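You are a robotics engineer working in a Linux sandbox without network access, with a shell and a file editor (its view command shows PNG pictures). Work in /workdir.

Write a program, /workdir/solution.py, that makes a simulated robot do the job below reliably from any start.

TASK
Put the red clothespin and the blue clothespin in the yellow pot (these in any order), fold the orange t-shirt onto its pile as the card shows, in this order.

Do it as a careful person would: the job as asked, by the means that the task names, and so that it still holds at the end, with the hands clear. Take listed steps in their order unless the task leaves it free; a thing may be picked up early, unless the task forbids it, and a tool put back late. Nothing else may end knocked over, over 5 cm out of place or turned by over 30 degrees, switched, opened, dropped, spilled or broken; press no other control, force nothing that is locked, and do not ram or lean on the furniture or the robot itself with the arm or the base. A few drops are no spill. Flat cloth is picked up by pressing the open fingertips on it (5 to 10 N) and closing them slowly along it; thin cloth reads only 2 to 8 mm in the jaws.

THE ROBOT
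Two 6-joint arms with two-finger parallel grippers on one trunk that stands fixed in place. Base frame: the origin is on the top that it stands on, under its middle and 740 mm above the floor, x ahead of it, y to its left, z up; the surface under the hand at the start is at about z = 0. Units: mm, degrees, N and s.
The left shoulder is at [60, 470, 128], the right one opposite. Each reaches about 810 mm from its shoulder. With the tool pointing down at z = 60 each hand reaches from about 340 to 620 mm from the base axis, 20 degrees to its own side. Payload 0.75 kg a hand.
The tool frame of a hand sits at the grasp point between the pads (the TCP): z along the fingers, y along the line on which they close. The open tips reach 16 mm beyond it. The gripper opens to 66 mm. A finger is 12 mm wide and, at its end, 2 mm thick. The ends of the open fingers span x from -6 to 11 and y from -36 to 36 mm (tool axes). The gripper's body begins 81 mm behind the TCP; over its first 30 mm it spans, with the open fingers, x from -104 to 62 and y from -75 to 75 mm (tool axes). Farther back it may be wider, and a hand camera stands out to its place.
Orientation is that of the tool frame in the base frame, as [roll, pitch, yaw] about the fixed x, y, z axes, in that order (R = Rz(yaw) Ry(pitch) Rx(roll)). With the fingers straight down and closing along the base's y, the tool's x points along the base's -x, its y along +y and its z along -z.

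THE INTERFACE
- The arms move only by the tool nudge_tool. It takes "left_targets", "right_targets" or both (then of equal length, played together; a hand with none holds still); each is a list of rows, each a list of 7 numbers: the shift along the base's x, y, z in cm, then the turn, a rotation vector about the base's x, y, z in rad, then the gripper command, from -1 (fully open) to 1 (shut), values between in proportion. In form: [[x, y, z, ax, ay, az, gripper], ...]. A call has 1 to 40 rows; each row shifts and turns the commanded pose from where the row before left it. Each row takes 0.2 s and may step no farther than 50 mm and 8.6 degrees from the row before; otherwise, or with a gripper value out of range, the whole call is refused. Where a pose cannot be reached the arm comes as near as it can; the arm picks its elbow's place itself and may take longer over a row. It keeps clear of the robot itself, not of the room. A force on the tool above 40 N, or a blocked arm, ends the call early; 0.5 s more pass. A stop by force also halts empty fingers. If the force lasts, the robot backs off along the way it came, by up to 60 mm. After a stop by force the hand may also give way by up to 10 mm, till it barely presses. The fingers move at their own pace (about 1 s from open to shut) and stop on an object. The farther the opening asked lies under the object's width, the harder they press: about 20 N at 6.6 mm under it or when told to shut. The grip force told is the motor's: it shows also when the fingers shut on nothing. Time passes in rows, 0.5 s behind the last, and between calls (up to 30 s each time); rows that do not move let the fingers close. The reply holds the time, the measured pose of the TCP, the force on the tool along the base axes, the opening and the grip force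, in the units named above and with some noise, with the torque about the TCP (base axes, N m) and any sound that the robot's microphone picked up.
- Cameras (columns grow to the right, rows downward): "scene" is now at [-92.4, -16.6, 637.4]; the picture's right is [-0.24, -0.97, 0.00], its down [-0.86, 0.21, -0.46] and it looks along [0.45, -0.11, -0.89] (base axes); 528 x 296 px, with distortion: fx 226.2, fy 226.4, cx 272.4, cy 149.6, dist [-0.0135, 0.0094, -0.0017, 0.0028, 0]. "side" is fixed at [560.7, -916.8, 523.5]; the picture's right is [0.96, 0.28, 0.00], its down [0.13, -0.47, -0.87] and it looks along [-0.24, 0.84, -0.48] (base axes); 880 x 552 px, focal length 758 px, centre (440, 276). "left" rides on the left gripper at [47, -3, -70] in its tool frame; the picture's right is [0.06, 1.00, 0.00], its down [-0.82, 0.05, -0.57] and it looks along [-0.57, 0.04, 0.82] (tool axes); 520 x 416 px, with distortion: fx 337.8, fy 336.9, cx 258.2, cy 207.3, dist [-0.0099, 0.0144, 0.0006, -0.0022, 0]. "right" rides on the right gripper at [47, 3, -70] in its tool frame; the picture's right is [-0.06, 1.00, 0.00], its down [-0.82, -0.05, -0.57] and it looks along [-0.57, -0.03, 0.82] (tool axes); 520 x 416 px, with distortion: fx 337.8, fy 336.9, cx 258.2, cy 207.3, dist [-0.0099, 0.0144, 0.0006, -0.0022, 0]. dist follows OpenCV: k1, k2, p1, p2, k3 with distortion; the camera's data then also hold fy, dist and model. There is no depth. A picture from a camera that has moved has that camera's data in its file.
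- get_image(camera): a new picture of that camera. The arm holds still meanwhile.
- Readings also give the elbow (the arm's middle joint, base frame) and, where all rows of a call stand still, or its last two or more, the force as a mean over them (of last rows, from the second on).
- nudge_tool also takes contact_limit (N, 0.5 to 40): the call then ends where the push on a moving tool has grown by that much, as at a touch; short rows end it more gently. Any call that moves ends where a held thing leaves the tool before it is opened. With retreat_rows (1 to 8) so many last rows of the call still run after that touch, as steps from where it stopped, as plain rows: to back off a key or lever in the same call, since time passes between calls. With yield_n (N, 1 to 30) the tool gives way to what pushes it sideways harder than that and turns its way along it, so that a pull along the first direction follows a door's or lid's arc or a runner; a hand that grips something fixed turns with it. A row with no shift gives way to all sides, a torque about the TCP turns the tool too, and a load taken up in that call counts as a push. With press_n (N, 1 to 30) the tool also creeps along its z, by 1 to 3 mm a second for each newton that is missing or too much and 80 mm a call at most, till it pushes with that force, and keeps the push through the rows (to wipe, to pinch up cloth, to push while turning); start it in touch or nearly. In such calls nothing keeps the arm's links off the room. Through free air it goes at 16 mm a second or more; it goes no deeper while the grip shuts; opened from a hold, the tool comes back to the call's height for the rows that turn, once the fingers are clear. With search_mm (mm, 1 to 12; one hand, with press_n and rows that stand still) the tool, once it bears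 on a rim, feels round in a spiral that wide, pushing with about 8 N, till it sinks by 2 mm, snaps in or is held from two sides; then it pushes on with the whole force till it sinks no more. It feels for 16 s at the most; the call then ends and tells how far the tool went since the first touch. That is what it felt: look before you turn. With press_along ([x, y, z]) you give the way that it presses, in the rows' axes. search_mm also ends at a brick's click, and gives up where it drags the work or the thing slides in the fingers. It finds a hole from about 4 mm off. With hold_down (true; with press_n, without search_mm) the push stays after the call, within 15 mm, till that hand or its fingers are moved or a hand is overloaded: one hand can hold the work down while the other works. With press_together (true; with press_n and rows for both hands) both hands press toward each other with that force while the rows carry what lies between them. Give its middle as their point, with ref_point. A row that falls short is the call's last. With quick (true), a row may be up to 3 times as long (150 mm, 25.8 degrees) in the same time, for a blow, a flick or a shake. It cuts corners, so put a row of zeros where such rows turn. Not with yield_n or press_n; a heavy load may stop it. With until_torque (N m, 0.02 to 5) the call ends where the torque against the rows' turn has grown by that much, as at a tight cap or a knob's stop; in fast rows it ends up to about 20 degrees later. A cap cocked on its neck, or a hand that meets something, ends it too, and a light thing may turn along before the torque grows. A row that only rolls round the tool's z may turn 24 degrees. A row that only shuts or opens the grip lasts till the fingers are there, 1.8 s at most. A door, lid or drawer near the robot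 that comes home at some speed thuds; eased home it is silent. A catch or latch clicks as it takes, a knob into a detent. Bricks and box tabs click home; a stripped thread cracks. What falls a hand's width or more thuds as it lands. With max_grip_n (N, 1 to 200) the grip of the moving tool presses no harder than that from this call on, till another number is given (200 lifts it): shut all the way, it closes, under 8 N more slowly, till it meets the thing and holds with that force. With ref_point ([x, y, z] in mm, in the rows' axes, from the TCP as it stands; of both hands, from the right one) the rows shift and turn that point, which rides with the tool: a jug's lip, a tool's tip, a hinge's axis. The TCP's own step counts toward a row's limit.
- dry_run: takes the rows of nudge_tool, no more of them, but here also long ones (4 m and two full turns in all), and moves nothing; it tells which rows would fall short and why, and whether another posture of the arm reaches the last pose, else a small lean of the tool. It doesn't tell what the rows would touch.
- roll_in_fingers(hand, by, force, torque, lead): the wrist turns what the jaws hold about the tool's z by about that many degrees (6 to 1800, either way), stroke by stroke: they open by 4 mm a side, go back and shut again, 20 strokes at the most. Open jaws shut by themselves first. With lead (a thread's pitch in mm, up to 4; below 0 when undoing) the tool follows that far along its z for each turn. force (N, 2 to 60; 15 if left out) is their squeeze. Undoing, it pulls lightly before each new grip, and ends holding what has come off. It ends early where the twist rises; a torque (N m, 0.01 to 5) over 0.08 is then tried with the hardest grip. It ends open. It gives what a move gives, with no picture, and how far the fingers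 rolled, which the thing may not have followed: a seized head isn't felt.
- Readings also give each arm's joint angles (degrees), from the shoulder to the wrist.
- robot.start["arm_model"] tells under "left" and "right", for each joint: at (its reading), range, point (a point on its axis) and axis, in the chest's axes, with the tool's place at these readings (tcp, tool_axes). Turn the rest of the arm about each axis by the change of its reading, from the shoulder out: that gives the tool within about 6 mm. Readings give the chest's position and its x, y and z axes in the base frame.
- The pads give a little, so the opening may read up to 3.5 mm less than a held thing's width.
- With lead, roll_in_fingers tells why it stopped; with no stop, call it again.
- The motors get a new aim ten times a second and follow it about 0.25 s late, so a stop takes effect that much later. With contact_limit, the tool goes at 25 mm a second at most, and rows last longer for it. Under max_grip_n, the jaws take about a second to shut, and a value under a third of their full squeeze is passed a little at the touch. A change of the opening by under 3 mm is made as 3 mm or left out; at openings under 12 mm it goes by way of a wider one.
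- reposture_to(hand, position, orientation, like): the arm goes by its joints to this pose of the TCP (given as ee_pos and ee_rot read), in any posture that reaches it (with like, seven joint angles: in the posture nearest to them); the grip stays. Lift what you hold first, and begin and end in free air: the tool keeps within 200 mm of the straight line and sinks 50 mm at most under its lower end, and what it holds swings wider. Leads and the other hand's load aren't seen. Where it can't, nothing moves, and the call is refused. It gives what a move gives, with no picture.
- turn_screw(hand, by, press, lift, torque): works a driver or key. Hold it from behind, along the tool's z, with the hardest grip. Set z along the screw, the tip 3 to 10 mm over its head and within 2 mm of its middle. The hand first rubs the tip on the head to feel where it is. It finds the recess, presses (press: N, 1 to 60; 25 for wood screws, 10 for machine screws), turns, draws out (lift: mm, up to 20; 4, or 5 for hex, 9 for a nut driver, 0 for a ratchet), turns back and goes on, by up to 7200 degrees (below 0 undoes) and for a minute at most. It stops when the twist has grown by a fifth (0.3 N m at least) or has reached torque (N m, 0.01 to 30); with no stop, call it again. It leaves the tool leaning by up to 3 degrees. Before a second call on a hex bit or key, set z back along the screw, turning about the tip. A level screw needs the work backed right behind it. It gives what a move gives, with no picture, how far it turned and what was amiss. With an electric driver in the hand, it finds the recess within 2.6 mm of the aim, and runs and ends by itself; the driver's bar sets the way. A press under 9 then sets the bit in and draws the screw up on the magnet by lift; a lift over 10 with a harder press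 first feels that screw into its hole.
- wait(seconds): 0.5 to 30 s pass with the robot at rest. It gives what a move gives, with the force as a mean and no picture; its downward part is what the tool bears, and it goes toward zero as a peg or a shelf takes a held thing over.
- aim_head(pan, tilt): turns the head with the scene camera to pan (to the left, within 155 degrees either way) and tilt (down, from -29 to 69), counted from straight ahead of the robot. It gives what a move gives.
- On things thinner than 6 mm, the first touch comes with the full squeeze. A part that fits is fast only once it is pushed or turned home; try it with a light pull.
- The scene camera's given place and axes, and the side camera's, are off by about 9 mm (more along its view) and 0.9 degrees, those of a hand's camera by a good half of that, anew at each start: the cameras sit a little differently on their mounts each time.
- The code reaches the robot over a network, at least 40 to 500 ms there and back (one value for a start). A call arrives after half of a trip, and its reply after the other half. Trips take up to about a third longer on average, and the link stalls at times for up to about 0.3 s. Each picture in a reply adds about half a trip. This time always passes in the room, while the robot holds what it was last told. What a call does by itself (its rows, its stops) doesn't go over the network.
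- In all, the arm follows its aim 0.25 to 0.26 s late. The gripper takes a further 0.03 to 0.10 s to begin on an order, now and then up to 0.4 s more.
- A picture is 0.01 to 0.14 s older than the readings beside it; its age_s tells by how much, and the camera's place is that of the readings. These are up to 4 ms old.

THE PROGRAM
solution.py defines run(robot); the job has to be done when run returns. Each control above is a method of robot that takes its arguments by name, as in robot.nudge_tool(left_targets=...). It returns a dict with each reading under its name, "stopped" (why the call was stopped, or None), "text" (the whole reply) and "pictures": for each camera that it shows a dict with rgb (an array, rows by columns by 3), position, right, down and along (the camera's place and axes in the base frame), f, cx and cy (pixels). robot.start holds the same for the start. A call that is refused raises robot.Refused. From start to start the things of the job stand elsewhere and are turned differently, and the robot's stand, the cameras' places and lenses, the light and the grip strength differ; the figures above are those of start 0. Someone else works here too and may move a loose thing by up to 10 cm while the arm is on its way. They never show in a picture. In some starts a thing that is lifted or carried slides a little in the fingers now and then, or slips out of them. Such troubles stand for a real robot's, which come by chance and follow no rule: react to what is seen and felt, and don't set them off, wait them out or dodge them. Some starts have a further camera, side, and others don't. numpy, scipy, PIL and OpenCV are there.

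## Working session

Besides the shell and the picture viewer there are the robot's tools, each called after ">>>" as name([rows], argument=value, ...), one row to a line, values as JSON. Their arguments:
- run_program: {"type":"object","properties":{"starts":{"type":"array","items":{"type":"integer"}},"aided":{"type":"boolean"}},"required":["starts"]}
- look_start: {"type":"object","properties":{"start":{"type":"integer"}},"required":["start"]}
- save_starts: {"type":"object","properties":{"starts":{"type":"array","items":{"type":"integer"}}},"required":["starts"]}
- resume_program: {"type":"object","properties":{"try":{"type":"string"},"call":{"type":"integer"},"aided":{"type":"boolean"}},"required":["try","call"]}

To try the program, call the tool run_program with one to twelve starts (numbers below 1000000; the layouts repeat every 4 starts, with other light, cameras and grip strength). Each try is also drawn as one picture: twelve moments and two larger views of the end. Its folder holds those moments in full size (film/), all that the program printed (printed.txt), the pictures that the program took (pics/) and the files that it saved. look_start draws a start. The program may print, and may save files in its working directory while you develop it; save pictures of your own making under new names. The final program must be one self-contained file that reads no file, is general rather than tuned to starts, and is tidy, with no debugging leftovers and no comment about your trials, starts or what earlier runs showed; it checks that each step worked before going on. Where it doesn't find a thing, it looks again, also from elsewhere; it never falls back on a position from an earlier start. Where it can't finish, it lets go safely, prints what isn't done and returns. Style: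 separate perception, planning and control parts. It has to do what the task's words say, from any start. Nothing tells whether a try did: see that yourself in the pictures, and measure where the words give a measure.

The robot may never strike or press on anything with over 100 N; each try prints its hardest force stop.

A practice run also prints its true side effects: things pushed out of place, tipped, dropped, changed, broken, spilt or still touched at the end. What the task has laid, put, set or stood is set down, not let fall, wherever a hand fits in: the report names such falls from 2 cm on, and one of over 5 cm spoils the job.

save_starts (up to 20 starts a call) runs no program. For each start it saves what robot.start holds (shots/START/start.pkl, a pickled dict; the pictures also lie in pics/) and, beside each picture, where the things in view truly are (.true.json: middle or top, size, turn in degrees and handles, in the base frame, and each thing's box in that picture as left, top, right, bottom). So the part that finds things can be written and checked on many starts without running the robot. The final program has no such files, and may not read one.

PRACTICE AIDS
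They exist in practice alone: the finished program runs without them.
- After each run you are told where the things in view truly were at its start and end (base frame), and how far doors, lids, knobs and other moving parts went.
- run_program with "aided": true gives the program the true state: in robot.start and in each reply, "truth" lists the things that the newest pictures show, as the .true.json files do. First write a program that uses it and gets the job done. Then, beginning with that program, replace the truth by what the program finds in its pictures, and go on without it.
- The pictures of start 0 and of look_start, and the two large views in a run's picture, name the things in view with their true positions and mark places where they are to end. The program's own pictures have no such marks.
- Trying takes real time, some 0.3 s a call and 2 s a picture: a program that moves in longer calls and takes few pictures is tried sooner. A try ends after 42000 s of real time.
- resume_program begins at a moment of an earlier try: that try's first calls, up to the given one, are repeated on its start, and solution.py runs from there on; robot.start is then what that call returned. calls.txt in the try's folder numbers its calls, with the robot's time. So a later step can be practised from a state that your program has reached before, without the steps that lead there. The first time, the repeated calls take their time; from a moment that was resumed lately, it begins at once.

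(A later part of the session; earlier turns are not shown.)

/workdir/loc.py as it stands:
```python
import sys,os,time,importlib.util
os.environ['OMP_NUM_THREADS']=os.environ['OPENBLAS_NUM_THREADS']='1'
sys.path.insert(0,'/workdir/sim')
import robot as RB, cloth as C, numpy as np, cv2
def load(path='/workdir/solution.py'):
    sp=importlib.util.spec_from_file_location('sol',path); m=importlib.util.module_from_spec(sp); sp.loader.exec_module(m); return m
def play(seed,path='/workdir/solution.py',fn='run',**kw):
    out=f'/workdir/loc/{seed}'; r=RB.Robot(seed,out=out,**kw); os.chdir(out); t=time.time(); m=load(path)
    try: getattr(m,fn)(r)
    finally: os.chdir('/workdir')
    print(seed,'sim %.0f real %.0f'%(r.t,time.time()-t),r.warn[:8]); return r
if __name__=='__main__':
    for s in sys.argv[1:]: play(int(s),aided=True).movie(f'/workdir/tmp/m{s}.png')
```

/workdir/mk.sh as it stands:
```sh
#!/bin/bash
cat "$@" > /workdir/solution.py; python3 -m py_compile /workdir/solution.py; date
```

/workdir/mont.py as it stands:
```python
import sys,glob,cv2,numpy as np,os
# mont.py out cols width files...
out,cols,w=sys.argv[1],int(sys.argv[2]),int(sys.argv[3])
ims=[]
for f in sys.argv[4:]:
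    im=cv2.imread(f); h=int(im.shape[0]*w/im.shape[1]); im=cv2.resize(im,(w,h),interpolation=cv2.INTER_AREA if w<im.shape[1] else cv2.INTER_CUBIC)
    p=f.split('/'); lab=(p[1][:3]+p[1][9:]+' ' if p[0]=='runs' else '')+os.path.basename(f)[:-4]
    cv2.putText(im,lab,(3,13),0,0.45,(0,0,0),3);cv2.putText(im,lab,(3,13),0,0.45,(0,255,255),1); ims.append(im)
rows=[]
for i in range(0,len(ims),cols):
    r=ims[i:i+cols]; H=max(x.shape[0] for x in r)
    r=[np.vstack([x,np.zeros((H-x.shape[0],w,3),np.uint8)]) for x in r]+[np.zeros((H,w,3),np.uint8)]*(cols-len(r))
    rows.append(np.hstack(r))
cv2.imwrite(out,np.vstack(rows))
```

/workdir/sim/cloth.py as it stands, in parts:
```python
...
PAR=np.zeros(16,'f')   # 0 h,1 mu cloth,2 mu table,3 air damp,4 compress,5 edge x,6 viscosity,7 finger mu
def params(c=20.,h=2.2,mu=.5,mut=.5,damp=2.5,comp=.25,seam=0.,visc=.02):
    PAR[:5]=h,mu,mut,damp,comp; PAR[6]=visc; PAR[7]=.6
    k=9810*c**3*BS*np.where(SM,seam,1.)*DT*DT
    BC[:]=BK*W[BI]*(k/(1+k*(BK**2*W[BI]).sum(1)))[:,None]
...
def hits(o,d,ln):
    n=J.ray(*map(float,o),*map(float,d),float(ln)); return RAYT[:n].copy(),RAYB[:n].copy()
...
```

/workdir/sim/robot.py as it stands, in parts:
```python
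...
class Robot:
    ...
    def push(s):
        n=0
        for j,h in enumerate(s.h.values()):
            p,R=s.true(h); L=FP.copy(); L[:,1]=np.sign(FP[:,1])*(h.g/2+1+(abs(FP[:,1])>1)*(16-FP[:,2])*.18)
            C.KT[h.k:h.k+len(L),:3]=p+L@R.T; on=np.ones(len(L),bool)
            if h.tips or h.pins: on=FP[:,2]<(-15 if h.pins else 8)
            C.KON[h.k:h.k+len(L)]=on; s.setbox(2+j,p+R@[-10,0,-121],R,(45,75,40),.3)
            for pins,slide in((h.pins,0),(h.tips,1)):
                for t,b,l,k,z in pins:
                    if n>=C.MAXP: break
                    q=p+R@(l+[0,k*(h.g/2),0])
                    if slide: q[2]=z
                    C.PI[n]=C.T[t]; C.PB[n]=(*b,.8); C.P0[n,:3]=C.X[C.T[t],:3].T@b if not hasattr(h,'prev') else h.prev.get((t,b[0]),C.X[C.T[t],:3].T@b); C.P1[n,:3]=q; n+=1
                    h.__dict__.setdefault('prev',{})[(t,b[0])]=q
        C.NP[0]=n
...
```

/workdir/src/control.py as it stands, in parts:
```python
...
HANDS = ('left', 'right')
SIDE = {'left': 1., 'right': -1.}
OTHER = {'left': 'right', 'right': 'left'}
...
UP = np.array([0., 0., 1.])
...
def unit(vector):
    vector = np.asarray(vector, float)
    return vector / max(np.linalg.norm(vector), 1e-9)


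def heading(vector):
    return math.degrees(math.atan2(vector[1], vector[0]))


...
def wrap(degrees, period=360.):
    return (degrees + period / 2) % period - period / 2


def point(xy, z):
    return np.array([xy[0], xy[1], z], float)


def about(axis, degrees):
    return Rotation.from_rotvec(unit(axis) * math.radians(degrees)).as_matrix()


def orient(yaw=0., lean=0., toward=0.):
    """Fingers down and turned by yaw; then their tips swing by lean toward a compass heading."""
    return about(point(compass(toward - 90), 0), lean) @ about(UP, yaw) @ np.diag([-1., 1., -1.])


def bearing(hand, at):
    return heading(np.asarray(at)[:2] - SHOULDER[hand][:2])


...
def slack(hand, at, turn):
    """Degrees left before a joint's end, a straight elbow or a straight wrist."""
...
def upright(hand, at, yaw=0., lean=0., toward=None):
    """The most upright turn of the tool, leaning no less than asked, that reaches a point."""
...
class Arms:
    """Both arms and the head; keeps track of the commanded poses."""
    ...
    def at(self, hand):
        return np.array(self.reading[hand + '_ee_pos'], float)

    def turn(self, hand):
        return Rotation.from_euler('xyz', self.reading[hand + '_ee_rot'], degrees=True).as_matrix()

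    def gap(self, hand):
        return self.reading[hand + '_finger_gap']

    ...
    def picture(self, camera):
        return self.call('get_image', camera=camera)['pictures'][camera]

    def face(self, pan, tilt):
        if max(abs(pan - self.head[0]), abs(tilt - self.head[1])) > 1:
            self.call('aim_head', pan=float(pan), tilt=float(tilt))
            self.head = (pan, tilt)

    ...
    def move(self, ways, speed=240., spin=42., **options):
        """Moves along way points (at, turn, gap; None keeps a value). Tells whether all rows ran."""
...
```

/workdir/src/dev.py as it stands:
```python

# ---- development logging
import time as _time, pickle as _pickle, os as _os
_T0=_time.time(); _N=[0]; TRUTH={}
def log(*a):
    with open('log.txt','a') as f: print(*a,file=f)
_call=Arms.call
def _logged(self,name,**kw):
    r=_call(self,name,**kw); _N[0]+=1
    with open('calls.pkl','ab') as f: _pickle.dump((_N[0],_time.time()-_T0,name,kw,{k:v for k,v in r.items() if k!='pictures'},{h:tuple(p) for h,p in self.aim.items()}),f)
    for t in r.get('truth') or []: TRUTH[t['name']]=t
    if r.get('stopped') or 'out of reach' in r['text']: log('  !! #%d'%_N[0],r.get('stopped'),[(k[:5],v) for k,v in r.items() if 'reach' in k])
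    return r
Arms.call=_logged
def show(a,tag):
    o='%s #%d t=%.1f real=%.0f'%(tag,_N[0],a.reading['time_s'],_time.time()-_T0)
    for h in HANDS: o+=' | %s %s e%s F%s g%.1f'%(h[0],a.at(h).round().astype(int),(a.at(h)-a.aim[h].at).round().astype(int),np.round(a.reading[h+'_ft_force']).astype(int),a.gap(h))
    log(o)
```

View /workdir/tmp/m1.png

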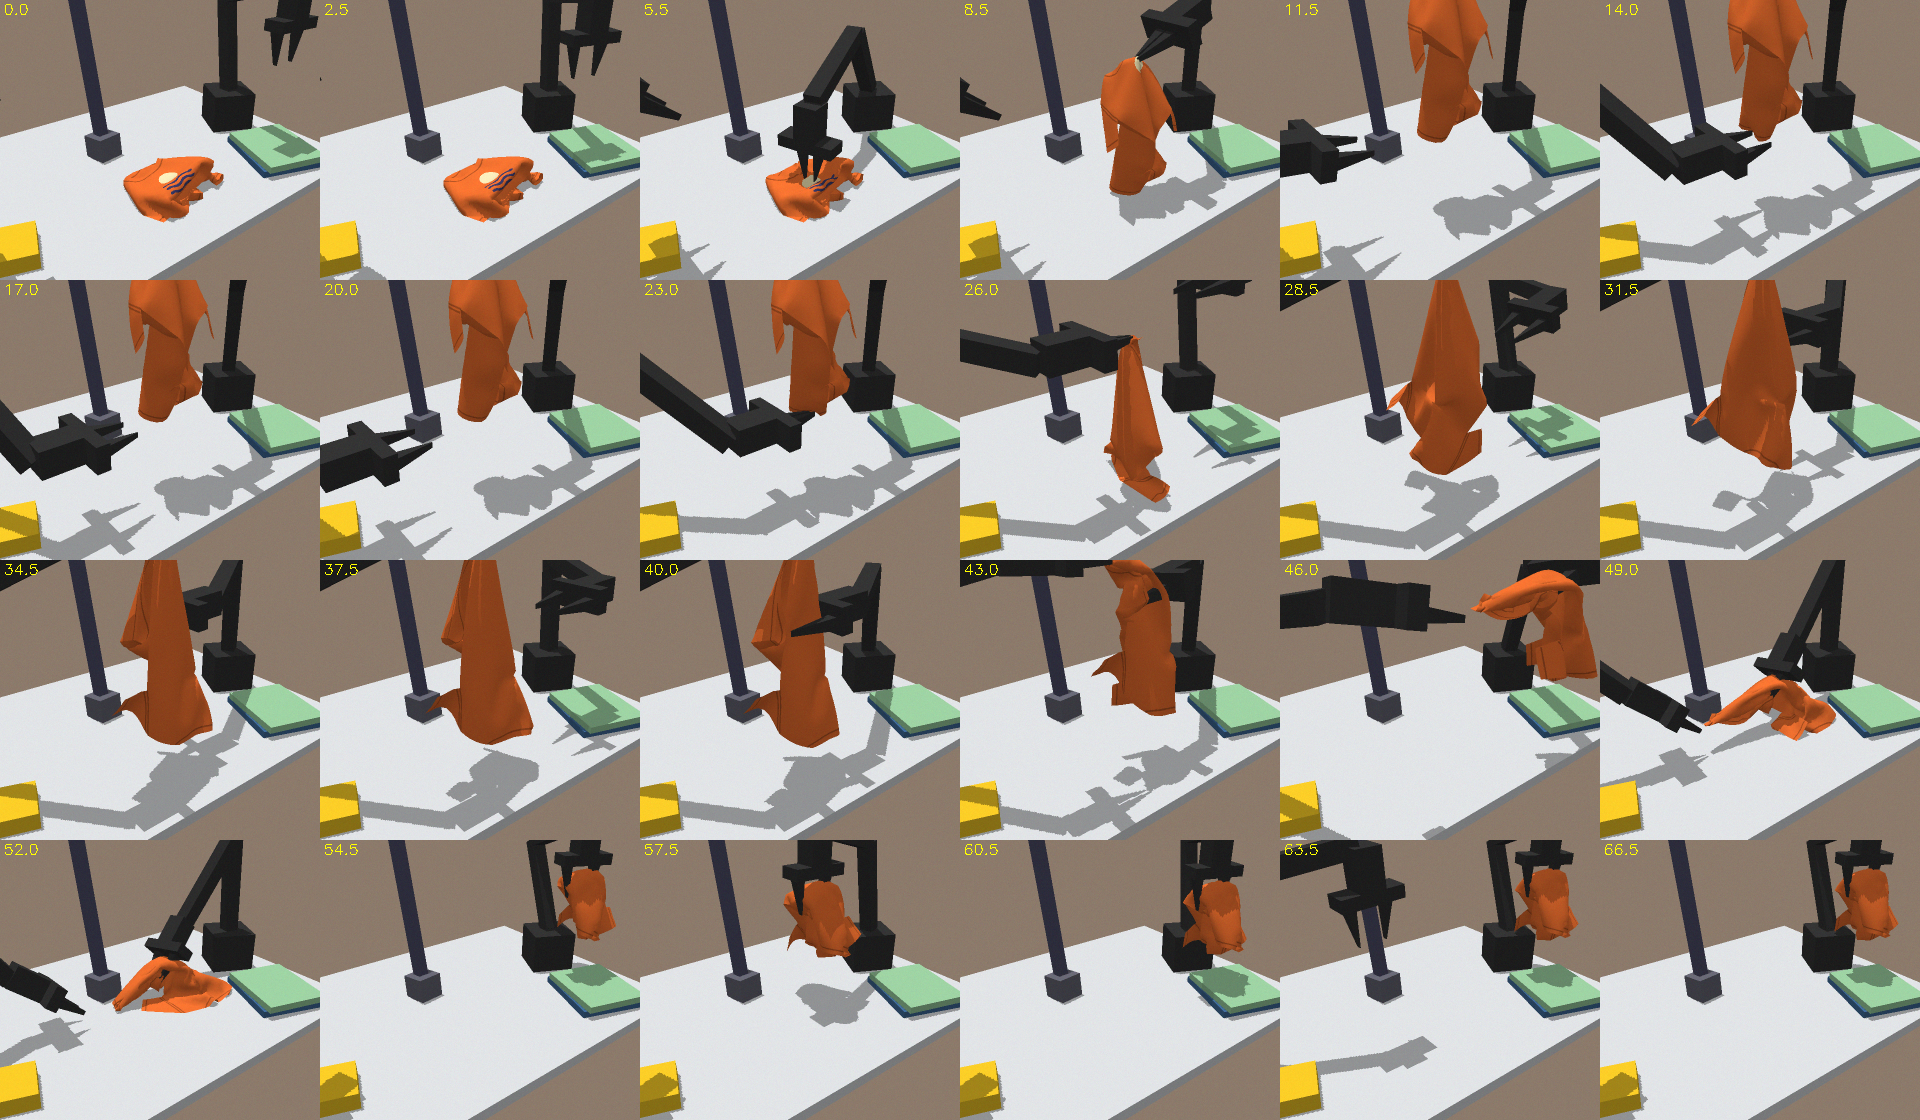

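```bash
cd /workdir && python3 - <<'E'
import re
s=open('sim/robot.py').read()
s=s.replace("""            if h.tips or h.pins: on=FP[:,2]<(-15 if h.pins else 8)
""","""            if h.tips or h.pins: on=FP[:,2]<(-15 if h.pins else 8)
            for k in(-1,1):
                a=p+R@[0,k*(h.g/2+1+76*.18),-60]; b=p+R@[0,k*(h.g/2+1),15]; t,bb=C.hits(a,(b-a)/np.linalg.norm(b-a),np.linalg.norm(b-a))
                if len(t): on&=~((np.sign(FP[:,1])==k)&(FP[:,2]>bb[:,3].min()-60-12))
""")
open('sim/robot.py','w').write(s)
E
cat > exp/e4.py <<'E'

SH=np.array([(140,0),(-140,0),(229,343),(-229,343),(0,446)],float)
def look(a,*cams):
    for c in cams: a.picture(c)
    t=TRUTH['orange t-shirt']; K=np.array(t['own_corners']+[t['neck']],float); log('   truth',K.astype(int).tolist(),t['lies_open'],t['top_z']); return K
def level(h,lean=85):
    t=-90*SIDE[h]; return orient(t,lean,t)
def park(h): return (np.array([200,400*SIDE[h],300]),orient(-40*SIDE[h]),66)
def up(h,p,g=None,yaw=None,lean=0,toward=None): return (np.array(p,float),upright(h,np.array(p,float),-90*SIDE[h] if yaw is None else yaw,lean,toward),g)
def air(a,h,idx,rise):
    P=look(a,'scene')[idx]; R=level(h); s=SIDE[h]
    a.move({h:[((P[0],s*max(s*P[1]+130,170),P[2]+rise),R,66)]},spin=60); show(a,'pre')
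    K=look(a,h,'scene'); P=K[idx]; e=a.at(h)-a.aim[h].at; c=np.array(TRUTH['orange t-shirt']['centre'],float)
    a.move({h:[(P+unit(c-P)*rise+R[:,2]*12-e*[1,0,1],R,66),(None,None,0)]}); show(a,'air')
    return a.gap(h)>.5
def hang(a,h):
    o=OTHER[h]; s=SIDE[o]
    a.move({o:[(None,None,66),(a.aim[o].at+[0,s*150,0],None,None),((280,s*200,330),level(o,70),None)],h:[(None,)*3,(None,)*3,((310,-s*20,600),level(h,92),None),(None,)*3,(None,)*3]}); show(a,'hang')
def lay(a,y,x0,x1,L):
    a.move({h:[up(h,(330,y[h],L+10)),up(h,(x0,y[h],L))] for h in HANDS},speed=200,spin=60); show(a,'spread')
    a.face(0,42); look(a,'scene','side')
    a.move({h:[up(h,(x0+(x1-x0)*s,y[h],34+(L-34)*(1-s)**1.4)) for s in np.arange(1,7)/6] for h in HANDS},speed=200); show(a,'laid')
    a.face(0,58)
def free(a,hands=HANDS):
    a.move({h:[(None,None,30),(a.aim[h].at-a.aim[h].turn[:,2]*70,None,None),park(h)] for h in hands},spin=60); show(a,'free')
    return look(a,'scene','side')
def survey(a):
    for h in HANDS:
        a.move({h:[up(h,(230,SIDE[h]*190,330),66)]},speed=400); a.picture(h)
        a.move({h:[park(h)]},speed=400)
STYLES=((26,36,0),(10,50,0),(13,40,90))     # inset, opening, closing axis from the edge's normal
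def pinch(a,spots,k,f=7):
    for attempt in range(3):
        inset,g0,ang=STYLES[(k+attempt)%3]; ways={}
        for h,(p,n) in spots.items():
            q=np.asarray(p)[:2]+unit(n[:2])*inset; b=bearing(h,q); yaw=b+wrap(heading(n)+90+ang-b,180)
            ways[h]=[up(h,point(q,z),g0,yaw) for z in (130,80,34)]
        a.move(ways,spin=60); show(a,'over %s'%((inset,g0,ang),))
        a.move({h:[(None,None,g0)]*5 for h in spots},press_n=f); show(a,'pressed')
        for h in spots: a.picture(h)
        a.move({h:[(None,None,g0*(1-j/4)) for j in range(1,5)] for h in spots},press_n=f); show(a,'pinched')
        for h in spots: a.picture(h)
        spots={h:s for h,s in spots.items() if a.gap(h)<.5}
        if not spots: return True
    return False
def pose(K):
    best=None
    for m in (1,-1):
        A=SH*[m,1]; A0=A-A.mean(0); B=K[:,:2]-K[:,:2].mean(0); t=math.atan2((A0[:,0]*B[:,1]-A0[:,1]*B[:,0]).sum(),(A0*B).sum())
        R=about(UP,math.degrees(t))[:2,:2]@np.diag([m,1]); o=K[:,:2].mean(0)-R@SH.mean(0); e=np.linalg.norm(SH@R.T+o-K[:,:2],axis=1)
        if best is None or e.sum()<best[2].sum(): best=R,o,e
    log('   fit',best[2].round(),np.linalg.det(best[0]).round(),round(heading(best[0][:,1]))); return best
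def side_spots(K,R,o,s,upper):
    j=0 if s>0 else 1; n=-R[:,0]*s; hem=K[j,:2]+R[:,1]*22
    top=(K[j+2,:2]+R@[(upper[0]-229)*s,upper[1]-343],unit(R@[-s,-.6]))
    return dict(zip(HANDS,sorted([(hem,n),top],key=lambda v:-v[0][1])))
def arc(a,hands,origin,out,lean,top=.8,z1=30):
    ways={}; axis=np.cross(point(out,0),UP)
    for h in hands:
        p=a.at(h); r=(p[:2]-origin)@out+6; ways[h]=[]
        for t in np.radians(np.arange(30,181,30)):
            q=point(p[:2]+out*r*(math.cos(t)-1),z1+r*top*math.sin(t)); T=about(axis,lean*t/math.pi)@a.aim[h].turn
            if slack(h,q,T)<3: T=upright(h,q,heading(a.aim[h].turn[:,1])-90)
            ways[h].append((q,T,None))
    a.move(ways,speed=160); show(a,'folded'); look(a,'scene','side',*hands)
    a.move({h:[(None,None,16),(a.aim[h].at-a.aim[h].turn[:,2]*25-point(out,0)*15,None,None),(a.aim[h].at+[0,0,110]-point(out,0)*25,None,None),park(h)] for h in hands},spin=60)
    return look(a,'scene','side')
def run(robot):
    a=Arms(robot); k=int(abs(robot.start['left_ee_pos'][0])*10+abs(robot.start['right_ee_pos'][2])*10); log('variant',k%3,k//3%2)
    a.face(0,38); look(a,'scene'); t=TRUTH['orange t-shirt']
    c=np.array(t['centre'][:2])+[0,10]
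    a.move({'left':[up('left',point(c,170),66,-70),up('left',point(c,max(t['top_z']-60,26)),66,-70),(None,None,0)],'right':[((260,-300,330),level('right',50),66)]}); show(a,'grip')
    a.move({'left':[((300,60,330),level('left',60),0),((310,20,560),level('left'),0)]}); show(a,'lift')
    h='left'; miss=0
    for it in range(7):
        K=look(a,'scene')[:4]; d=np.linalg.norm(K-a.at(h),axis=1); o=OTHER[h]; held=int(d.argmin())
        j=3-held if d[held]<60 else int(np.argmin(K[:,2]))
        if K[j,2]<125:
            a.move({h:[(a.aim[h].at+[0,0,min(125-K[j,2],640-a.aim[h].at[2])],None,None),(None,)*3]})
        if air(a,o,j,(18,32,8)[miss%3]):
            if d[held]<60: break
            hang(a,o); h=o; miss=0
        else:
            miss+=1; a.move({o:[(a.aim[o].at+[0,SIDE[o]*130,0],None,66)]})
    else: return
    W=float(np.clip(np.linalg.norm(a.at('left')-a.at('right')),440,490)); hh=h if held<2 else o; hem=min(held,j); sh=OTHER[hh]
    log('W',W,'hem hand',hh,hem)
    lay(a,{h:SIDE[h]*W/2 for h in HANDS},440,100,340)
    K=free(a,[sh]); tip=K[hem+2]; n=unit((np.array(TRUTH['orange t-shirt']['centre'])-tip)[:2])
    if not pinch(a,{sh:(tip[:2],n)},k): return
    a.move({sh:[up(sh,a.at(sh)+[-30,0,120])],hh:[up(hh,(230,SIDE[hh]*200,170))]}); show(a,'raised')
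    lay(a,{hh:SIDE[hh]*215,sh:SIDE[sh]*125},470,75,400); K=free(a); survey(a)
    for again in range(2):
        R,o,e=pose(K)
        if e.max()<28: break
        s=1 if R[0,0]>0 else -1
        if abs(R[0,0])<.6 or e.max()>130: return
        if max(K[[0,2] if s>0 else [1,3],2])>40 or min(K[[0,2] if s>0 else [1,3],2])<-5: s=-s
        if not pinch(a,side_spots(K,R,o,s,(180,389)),k+1+again): return
        d=np.linalg.norm(a.at('left')-a.at('right'))+8; mid=-20*np.sign(R[1,1])
        a.move({h:[up(h,(330 if s*R[0,0]>0 else 150,a.at(h)[1],200))] for h in HANDS}); show(a,'up')
        lay(a,{h:mid+SIDE[h]*d/2 for h in HANDS},470,85,400); K=free(a); survey(a)
    R,o,e=pose(K)
    if e.max()>70 or abs(R[0,0])<.8: return
    for s in (1,-1):
        if not pinch(a,side_spots(K,R,o,s,(200,370)),k+(s>0)): return
        arc(a,HANDS,o+R[:,0]*s*90,R[:,0]*s,(45,15)[k//3%2])
    survey(a)
    h='left' if o[1]>0 else 'right'
    if not pinch(a,{h:(o,R[:,1])},k): return
    K=arc(a,[h],o+R[:,1]*228,-R[:,1],0,.6,38); survey(a)
    h=OTHER[h]; n=-R[:,1]; edge=o+R[:,1]*448; b=bearing(h,edge); yaw=b+wrap(heading(n)+90-b,180)
    if k%2:
        T=orient(yaw,12,heading(n)); q=edge+n*14
        a.move({h:[(point(q,z),T,56) for z in (130,40)]}); a.move({h:[(None,None,56)]*5},press_n=7); show(a,'pressed'); look(a,h,'side')
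        a.move({h:[(None,None,g) for g in (42,28,14,0)]},press_n=7)
    else:
        T=orient(yaw,40,heading(n)); q=edge-n*12
        a.move({h:[(point(q,z),T,44) for z in (130,42)]}); a.move({h:[(None,None,44)]*5},press_n=4,press_along=[0,0,-1]); show(a,'pressed'); look(a,h,'side')
        a.move({h:[(a.aim[h].at+point(n*48,0),None,44)]},speed=50,press_n=4,press_along=[0,0,-1]); show(a,'slid'); look(a,h,'side')
        a.move({h:[(None,None,0)]})
    show(a,'packet'); look(a,h,'side'); p=a.at(h); T=orient(yaw)
    a.move({h:[(p+point(n*70,130),T,None),(p+point(n*120,250),T,None)]},speed=160); show(a,'packet up'); look(a,'scene','side',h)
    a.move({h:[(p+point(n*x,z),T,None) for x,z in ((60,225),(50,195),(110,140),(190,80),(270,22))]},speed=130); show(a,'packet down'); look(a,'scene','side')
    free(a,[h]); survey(a)
E
./mk.sh src/control.py src/dev.py exp/e4.py; sed -i 's/def params(c=20./def params(c=24./' sim/cloth.py; (python3 loc.py 0 1 & python3 loc.py 2 3; wait) 2>&1 | cut -c1-400; grep -v truth loc/1/log.txt | cut -c1-140 | head -70
```

```text
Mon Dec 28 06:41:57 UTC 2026
2 sim 227 real 77 [(4.5, 'left presses hard'), (49.6, 'hands collide'), (74.6, 'left presses hard'), (74.6, 'right presses hard'), (74.6, 'left presses hard'), (74.6, 'right presses hard'), (74.7, 'left presses hard'), (74.7, 'right presses hard')]
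3 sim 64 real 21 [(4.3, 'left presses hard'), (38.0, 'hands collide'), (38.0, 'right presses hard'), (38.2, 'hands collide')]
0 sim 76 real 24 [(4.8, 'left presses hard'), (43.3, 'hands collide'), (43.5, 'right presses hard'), (43.7, 'hands collide')]
1 sim 251 real 83 [(4.7, 'left presses hard'), (27.2, 'right joint limit None at [310. -20. 600.]'), (27.4, 'right joint limi'), (33.7, 'right joint limit None at [310. -20. 633.]'), (33.9, 'right joint limi'), (50.6, 'right presses hard'), (56.2, 'hands collide'), (83.7, 'left presses hard')]
variant 0 0
grip #3 t=6.3 real=2 | l [280  41  26] e[0 0 0] F[0 0 0] g8.1 | r [ 260 -300  330] e[0 0 0] F[0 0 0] g66.0
lift #4 t=9.7 real=4 | l [310  20 560] e[0 0 0] F[0 0 0] g8.1 | r [ 260 -300  330] e[0 0 0] F[0 0 0] g66.0
pre #7 t=12.1 real=5 | l [310  20 560] e[0 0 0] F[0 0 0] g8.1 | r [ 383 -170  397] e[0 0 0] F[0 0 0] g66.0
air #10 t=15.7 real=6 | l [310  20 560] e[0 0 0] F[0 0 0] g8.1 | r [377  64 394] e[0 0 0] F[0 0 0] g0.0
pre #14 t=19.3 real=8 | l [310  20 560] e[0 0 0] F[0 0 0] g8.1 | r [ 383 -170  411] e[0 0 0] F[0 0 0] g66.0
air #17 t=22.9 real=10 | l [310  20 560] e[0 0 0] F[0 0 0] g8.1 | r [372  60 406] e[0 0 0] F[0 0 0] g1.8
hang #18 t=26.6 real=11 | l [280 200 330] e[0 0 0] F[0 0 0] g66.0 | r [310 -20 600] e[0 0 0] F[0 0 0] g1.8
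pre #22 t=30.2 real=12 | l [299 170 144] e[0 0 0] F[0 0 0] g66.0 | r [310 -20 633] e[0 0 0] F[0 0 0] g1.8
air #25 t=33.5 real=13 | l [300 -14 142] e[0 0 0] F[0 0 0] g1.8 | r [310 -20 633] e[0 0 0] F[0 0 0] g1.8
W 490.0 hem hand left 1
spread #26 t=36.9 real=14 | l [440 245 340] e[0 0 0] F[0 0 0] g1.8 | r [ 440 -245  340] e[0 0 0] F[0 0 0] g1.8
laid #30 t=42.7 real=17 | l [100 245  34] e[0 0 0] F[0 0 0] g1.8 | r [ 100 -245   34] e[0 0 0] F[0 0 0] g1.8
free #32 t=46.8 real=18 | l [100 245  34] e[0 0 0] F[0 0 0] g1.8 | r [ 200 -400  300] e[0 0 0] F[0 0 0] g66.0
over (26, 36, 0) #35 t=51.4 real=20 | l [100 245  34] e[0 0 0] F[0 0 0] g1.8 | r [348  93  34] e[0 0 0] F[0 0 0] g36.0
pressed #36 t=53.2 real=21 | l [100 245  34] e[0 0 0] F[0 0 0] g1.8 | r [349  96  24] e[0 0 0] F[0 0 0] g36.0
pinched #38 t=55.2 real=22 | l [100 245  34] e[0 0 0] F[0 0 0] g1.8 | r [349  96  21] e[0 0 0] F[0 0 0] g1.8
raised #40 t=57.4 real=22 | l [230 200 170] e[0 0 0] F[0 0 0] g1.8 | r [319  96 141] e[0 0 0] F[0 0 0] g1.8
spread #41 t=60.8 real=24 | l [470 215 400] e[0 0 0] F[0 0 0] g1.8 | r [ 470 -125  400] e[0 0 0] F[0 0 0] g1.8
laid #45 t=67.2 real=26 | l [ 75 215  34] e[0 0 0] F[0 0 0] g1.8 | r [  75 -125   34] e[0 0 0] F[0 0 0] g1.8
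free #47 t=71.6 real=28 | l [200 400 300] e[0 0 0] F[0 0 0] g66.0 | r [ 200 -400  300] e[0 0 0] F[0 0 0] g66.0
   fit [36. 64. 15.  8.  9.] -1.0 -75
over (10, 50, 0) #56 t=84.6 real=29 | l [253 276  34] e[0 0 0] F[0 0 0] g50.0 | r [410 -52  34] e[0 0 0] F[0 0 0] g50.0
pressed #57 t=86.4 real=30 | l [253 276  21] e[0 0 0] F[0 0 0] g50.0 | r [410 -52  20] e[0 0 0] F[0 0 0] g50.0
pinched #60 t=88.8 real=31 | l [253 276  20] e[0 0 0] F[0 0 0] g3.6 | r [410 -52  19] e[0 0 0] F[0 0 0] g3.6
up #63 t=91.4 real=32 | l [330 276 200] e[0 0 0] F[0 0 0] g3.6 | r [330 -52 200] e[0 0 0] F[0 0 0] g3.6
spread #64 t=94.2 real=33 | l [470 206 400] e[0 0 0] F[0 0 0] g3.6 | r [ 470 -166  400] e[0 0 0] F[0 0 0] g3.6
laid #68 t=100.6 real=35 | l [ 85 206  34] e[0 0 0] F[0 0 0] g3.6 | r [  85 -166   34] e[0 0 0] F[0 0 0] g3.6
free #70 t=104.7 real=37 | l [200 400 300] e[0 0 0] F[0 0 0] g66.0 | r [ 200 -400  300] e[0 0 0] F[0 0 0] g66.0
   fit [32. 35.  1. 10.  5.] 1.0 -74
over (13, 40, 90) #79 t=117.5 real=41 | l [224 226  34] e[0 0 0] F[0 0 0] g40.0 | r [385 -78  34] e[0 0 0] F[0 0 0] g40.0
pressed #80 t=119.2 real=42 | l [224 226  21] e[0 0 0] F[0 0 0] g40.0 | r [385 -78  22] e[0 0 0] F[0 0 0] g40.0
pinched #83 t=121.7 real=43 | l [224 226  19] e[0 0 0] F[0 0 0] g5.4 | r [385 -78  21] e[0 0 0] F[0 0 0] g3.6
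up #86 t=125.9 real=44 | l [330 226 200] e[0 0 0] F[0 0 0] g5.4 | r [330 -78 200] e[0 0 0] F[0 0 0] g3.6
spread #87 t=128.7 real=45 | l [470 196 400] e[0 0 0] F[0 0 0] g5.4 | r [ 470 -156  400] e[0 0 0] F[0 0 0] g3.6
laid #91 t=135.1 real=47 | l [ 85 196  34] e[0 0 0] F[0 0 0] g5.4 | r [  85 -156   34] e[0 0 0] F[0 0 0] g3.6
free #93 t=139.2 real=49 | l [200 400 300] e[0 0 0] F[0 0 0] g66.0 | r [ 200 -400  300] e[0 0 0] F[0 0 0] g66.0
   fit [39. 63. 37. 59. 46.] -1.0 -70
over (10, 50, 0) #102 t=152.1 real=53 | l [223 273  34] e[0 0 0] F[0 0 0] g50.0 | r [403 -33  34] e[0 0 0] F[0 0 0] g50.0
pressed #103 t=153.9 real=54 | l [223 273  21] e[0 0 0] F[0 0 0] g50.0 | r [403 -33  20] e[0 0 0] F[0 0 0] g50.0
pinched #106 t=156.3 real=55 | l [223 273  20] e[0 0 0] F[0 0 0] g3.6 | r [403 -33  20] e[0 0 0] F[0 0 0] g3.6
folded #109 t=160.2 real=56 | l [206 266  30] e[0 0 0] F[0 0 0] g3.6 | r [269 -83  30] e[0 0 0] F[0 0 0] g3.6
over (26, 36, 0) #117 t=169.0 real=59 | l [ 97 184  34] e[0 0 0] F[0 0 0] g36.0 | r [ 150 -148   34] e[0 0 0] F[0 0 0] g36.0
pressed #118 t=170.8 real=60 | l [ 97 184  25] e[0 0 0] F[0 0 0] g36.0 | r [ 150 -148   22] e[0 0 0] F[0 0 0] g36.0
pinched #121 t=173.2 real=61 | l [ 97 184  24] e[0 0 0] F[0 0 0] g6.3 | r [ 150 -148   21] e[0 0 0] F[0 0 0] g3.6
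folded #124 t=176.1 real=62 | l [ 44 165  30] e[0 0 0] F[0 0 0] g6.3 | r [ 222 -121   30] e[0 0 0] F[0 0 0] g3.6
over (26, 36, 0) #138 t=194.3 real=68 | l [142 223  34] e[0 0 0] F[0 0 0] g36.0 | r [ 200 -400  300] e[0 0 0] F[0 0 0] g66.0
pressed #139 t=196.1 real=69 | l [142 223  21] e[0 0 0] F[0 0 0] g36.0 | r [ 200 -400  300] e[0 0 0] F[0 0 0] g66.0
pinched #141 t=198.1 real=69 | l [142 223  20] e[0 0 0] F[0 0 0] g3.6 | r [ 200 -400  300] e[0 0 0] F[0 0 0] g66.0
folded #143 t=203.3 real=71 | l [ 287 -167   38] e[0 0 0] F[0 0 0] g3.6 | r [ 200 -400  300] e[0 0 0] F[0 0 0] g66.0
pressed #157 t=222.7 real=74 | l [200 400 300] e[0 0 0] F[0 0 0] g66.0 | r [ 291 -177   37] e[0 0 0] F[0 0 0] g44.0
slid #160 t=225.3 real=75 | l [200 400 300] e[0 0 0] F[0 0 0] g66.0 | r [ 273 -127   37] e[0 0 0] F[0 0 0] g44.0
packet #163 t=227.5 real=76 | l [200 400 300] e[0 0 0] F[0 0 0] g66.0 | r [ 273 -127   37] e[0 0 0] F[0 0 0] g1.8
packet up #166 t=231.1 real=77 | l [200 400 300] e[0 0 0] F[0 0 0] g66.0 | r [231 -14 287] e[0 0 0] F[0 0 0] g1.8
packet down #170 t=236.6 real=79 | l [200 400 300] e[0 0 0] F[0 0 0] g66.0 | r [178 126  59] e[0 0 0] F[0 0 0] g1.8
free #173 t=241.4 real=80 | l [200 400 300] e[0 0 0] F[0 0 0] g66.0 | r [ 200 -400  300] e[0 0 0] F[0 0 0] g66.0
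```

```bash
cd /workdir && python3 mont.py tmp/a.png 5 380 $(ls loc/1/*_scene.png | tail -n 18) $(ls loc/2/*_scene.png | tail -n 17); grep -v truth loc/0/log.txt | cut -c1-140 | tail -12;  grep -v truth loc/3/log.txt | cut -c1-140 | tail -12
```

```text
W 455.4535761194548 hem hand left 1
spread #18 t=29.3 real=10 | l [440 228 340] e[0 0 0] F[0 0 0] g1.8 | r [ 440 -228  340] e[0 0 0] F[0 0 0] g1.8
laid #22 t=35.3 real=13 | l [100 228  34] e[0 0 0] F[0 0 0] g1.8 | r [ 100 -228   34] e[0 0 0] F[0 0 0] g1.8
free #24 t=39.3 real=14 | l [100 228  34] e[0 0 0] F[0 0 0] g1.8 | r [ 200 -400  300] e[0 0 0] F[0 0 0] g66.0
over (26, 36, 0) #27 t=44.3 real=16 | l [100 228  34] e[0 0 0] F[0 0 0] g1.8 | r [208 157  34] e[0 0 0] F[0 0 0] g36.0
pressed #28 t=46.1 real=17 | l [100 228  34] e[0 0 0] F[0 0 0] g1.8 | r [208 159  30] e[0 0 0] F[0 0 0] g36.0
pinched #30 t=48.3 real=18 | l [100 228  34] e[0 0 0] F[0 0 0] g1.8 | r [209 160  28] e[0 0 0] F[0 0 0] g1.8
raised #32 t=51.2 real=19 | l [230 200 170] e[0 0 0] F[0 0 0] g1.8 | r [179 160 148] e[0 0 0] F[0 0 0] g1.8
spread #33 t=55.0 real=20 | l [470 215 400] e[0 0 0] F[0 0 0] g1.8 | r [ 470 -125  400] e[0 0 0] F[0 0 0] g1.8
laid #37 t=61.6 real=23 | l [ 75 215  34] e[0 0 0] F[0 0 0] g1.8 | r [  75 -125   34] e[0 0 0] F[0 0 0] g1.8
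free #39 t=66.0 real=24 | l [200 400 300] e[0 0 0] F[0 0 0] g66.0 | r [ 200 -400  300] e[0 0 0] F[0 0 0] g66.0
   fit [327. 101.  57. 128.  80.] -1.0 -69
W 465.8088556478934 hem hand left 1
spread #19 t=26.1 real=9 | l [440 233 340] e[0 0 0] F[0 0 0] g1.8 | r [ 440 -233  340] e[0 0 0] F[0 0 0] g1.8
laid #23 t=31.1 real=10 | l [100 233  34] e[0 0 0] F[0 0 0] g1.8 | r [ 100 -233   34] e[0 0 0] F[0 0 0] g1.8
free #25 t=34.9 real=12 | l [100 233  34] e[0 0 0] F[0 0 0] g1.8 | r [ 200 -400  300] e[0 0 0] F[0 0 0] g66.0
over (26, 36, 0) #28 t=38.8 real=13 | l [100 233  34] e[0 0 0] F[0 0 0] g1.8 | r [319  92  35] e[0 0 1] F[0 0 0] g36.0
pressed #29 t=40.4 real=14 | l [100 233  34] e[0 0 0] F[0 0 0] g1.8 | r [320  95  21] e[0 0 0] F[0 0 0] g36.0
pinched #31 t=41.9 real=15 | l [100 233  34] e[0 0 0] F[0 0 0] g1.8 | r [321  96  18] e[0 0 0] F[0 0 0] g1.8
raised #33 t=43.4 real=15 | l [230 200 170] e[0 0 0] F[0 0 0] g1.8 | r [291  96 137] e[0 0 0] F[0 0 0] g1.8
spread #34 t=46.6 real=16 | l [470 215 400] e[0 0 0] F[0 0 0] g1.8 | r [ 470 -125  400] e[0 0 0] F[0 0 0] g1.8
laid #38 t=52.2 real=19 | l [ 76 215  34] e[0 0 0] F[0 0 0] g1.8 | r [  76 -125   34] e[0 0 0] F[0 0 0] g1.8
free #40 t=56.4 real=20 | l [200 400 300] e[0 0 0] F[0 0 0] g66.0 | r [ 200 -400  300] e[0 0 0] F[0 0 0] g66.0
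   fit [131.  35.  48.  54.  37.] -1.0 -80
```

View /workdir/tmp/a.png

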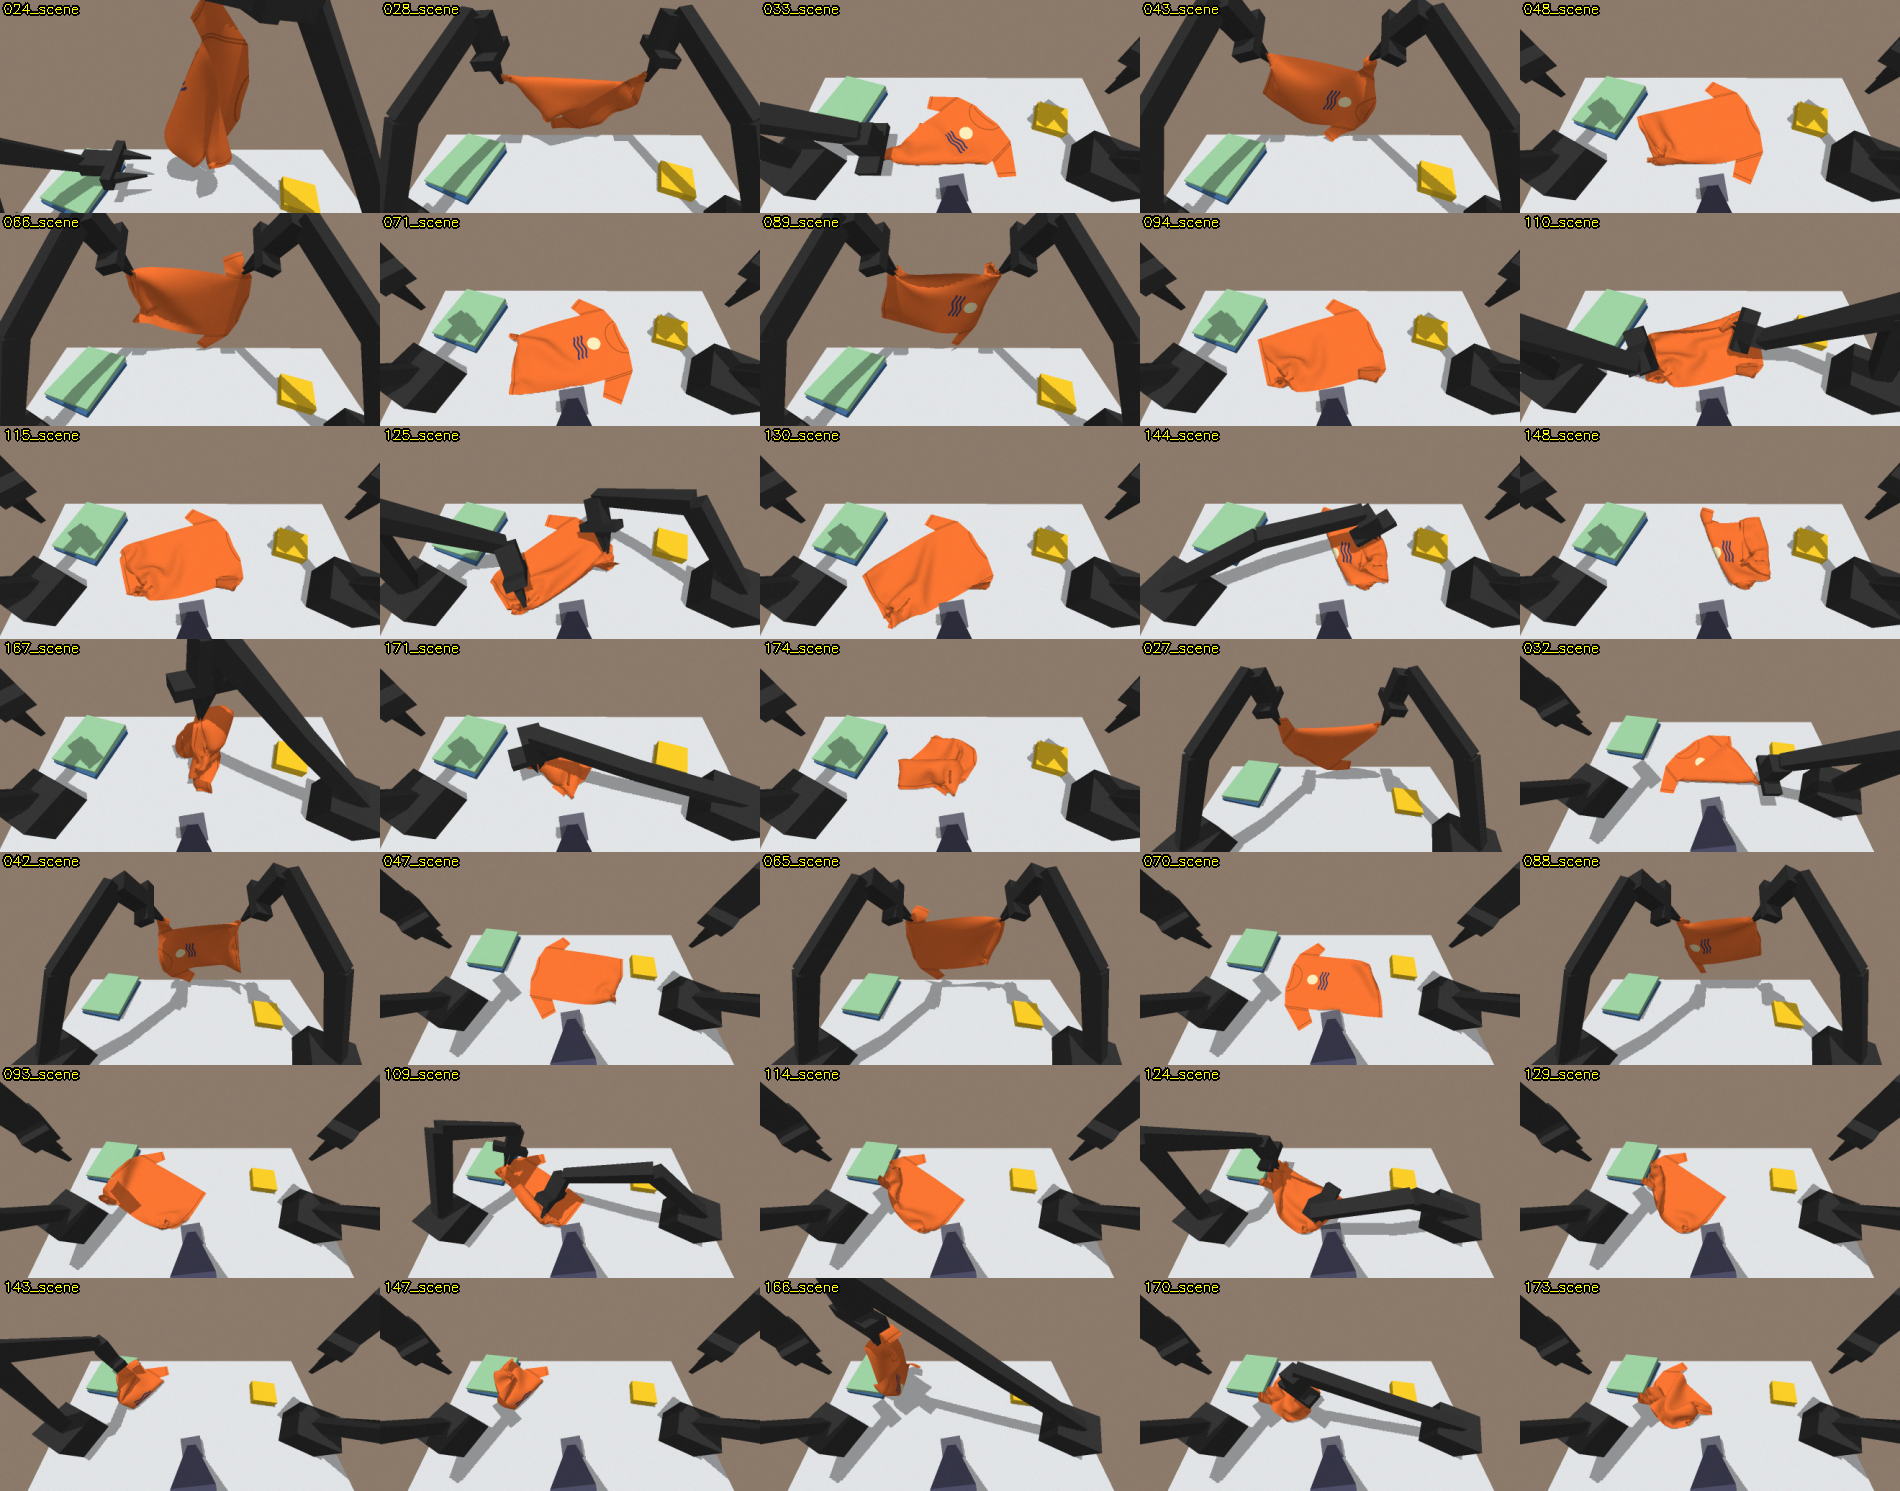

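```bash
cd /workdir && python3 - <<'E'
s=open('exp/e4.py').read()
s=s.replace("a.move({sh:[up(sh,a.at(sh)+[-30,0,120])],hh:[up(hh,(230,SIDE[hh]*200,170))]})","a.move({sh:[up(sh,a.at(sh)+[0,SIDE[sh]*20,50]),up(sh,(350,SIDE[sh]*40,200))],hh:[(None,)*3,up(hh,(230,SIDE[hh]*245,200))]})")
s=s.replace("for again in range(2):","for again in range(1):")
s=s.replace("if e.max()<28: break","if e.max()<45: break")
s=s.replace("def run(robot):\n","def run(robot):\n    try: go(robot)\n    except TimeoutError: log('timeout')\n    except robot.Refused as e: log('refused',e)\ndef go(robot):\n")
s=s.replace("(310,-s*20,600),level(h,92)","(300,s*-60,590),level(h,90)").replace("640-a.aim[h].at[2]","620-a.aim[h].at[2]")
open('exp/e4.py','w').write(s)
s=open('src/dev.py').read()
s=s.replace("    r=_call(self,name,**kw); _N[0]+=1","    if _time.time()-_T0>LIMIT[0]: raise TimeoutError\n    r=_call(self,name,**kw); _N[0]+=1").replace("TRUTH={}","TRUTH={}; LIMIT=[6000]")
open('src/dev.py','w').write(s)
E
./mk.sh src/control.py src/dev.py exp/e4.py; (python3 loc.py 0 & python3 loc.py 3; wait) 2>&1 | cut -c1-400
```

```text
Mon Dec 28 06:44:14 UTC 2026
/workdir/solution.py:121: UserWarning: Gimbal lock detected. Setting third angle to zero since it is not possible to uniquely determine all angles.
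  reply = getattr(self.robot, name)(**arguments)
/workdir/solution.py:121: UserWarning: Gimbal lock detected. Setting third angle to zero since it is not possible to uniquely determine all angles.
  reply = getattr(self.robot, name)(**arguments)
3 sim 65 real 22 [(4.3, 'left presses hard'), (38.4, 'right presses hard'), (38.6, 'hands collide')]
0 sim 77 real 29 [(4.8, 'left presses hard'), (44.9, 'right presses hard'), (45.1, 'hands collide')]
```

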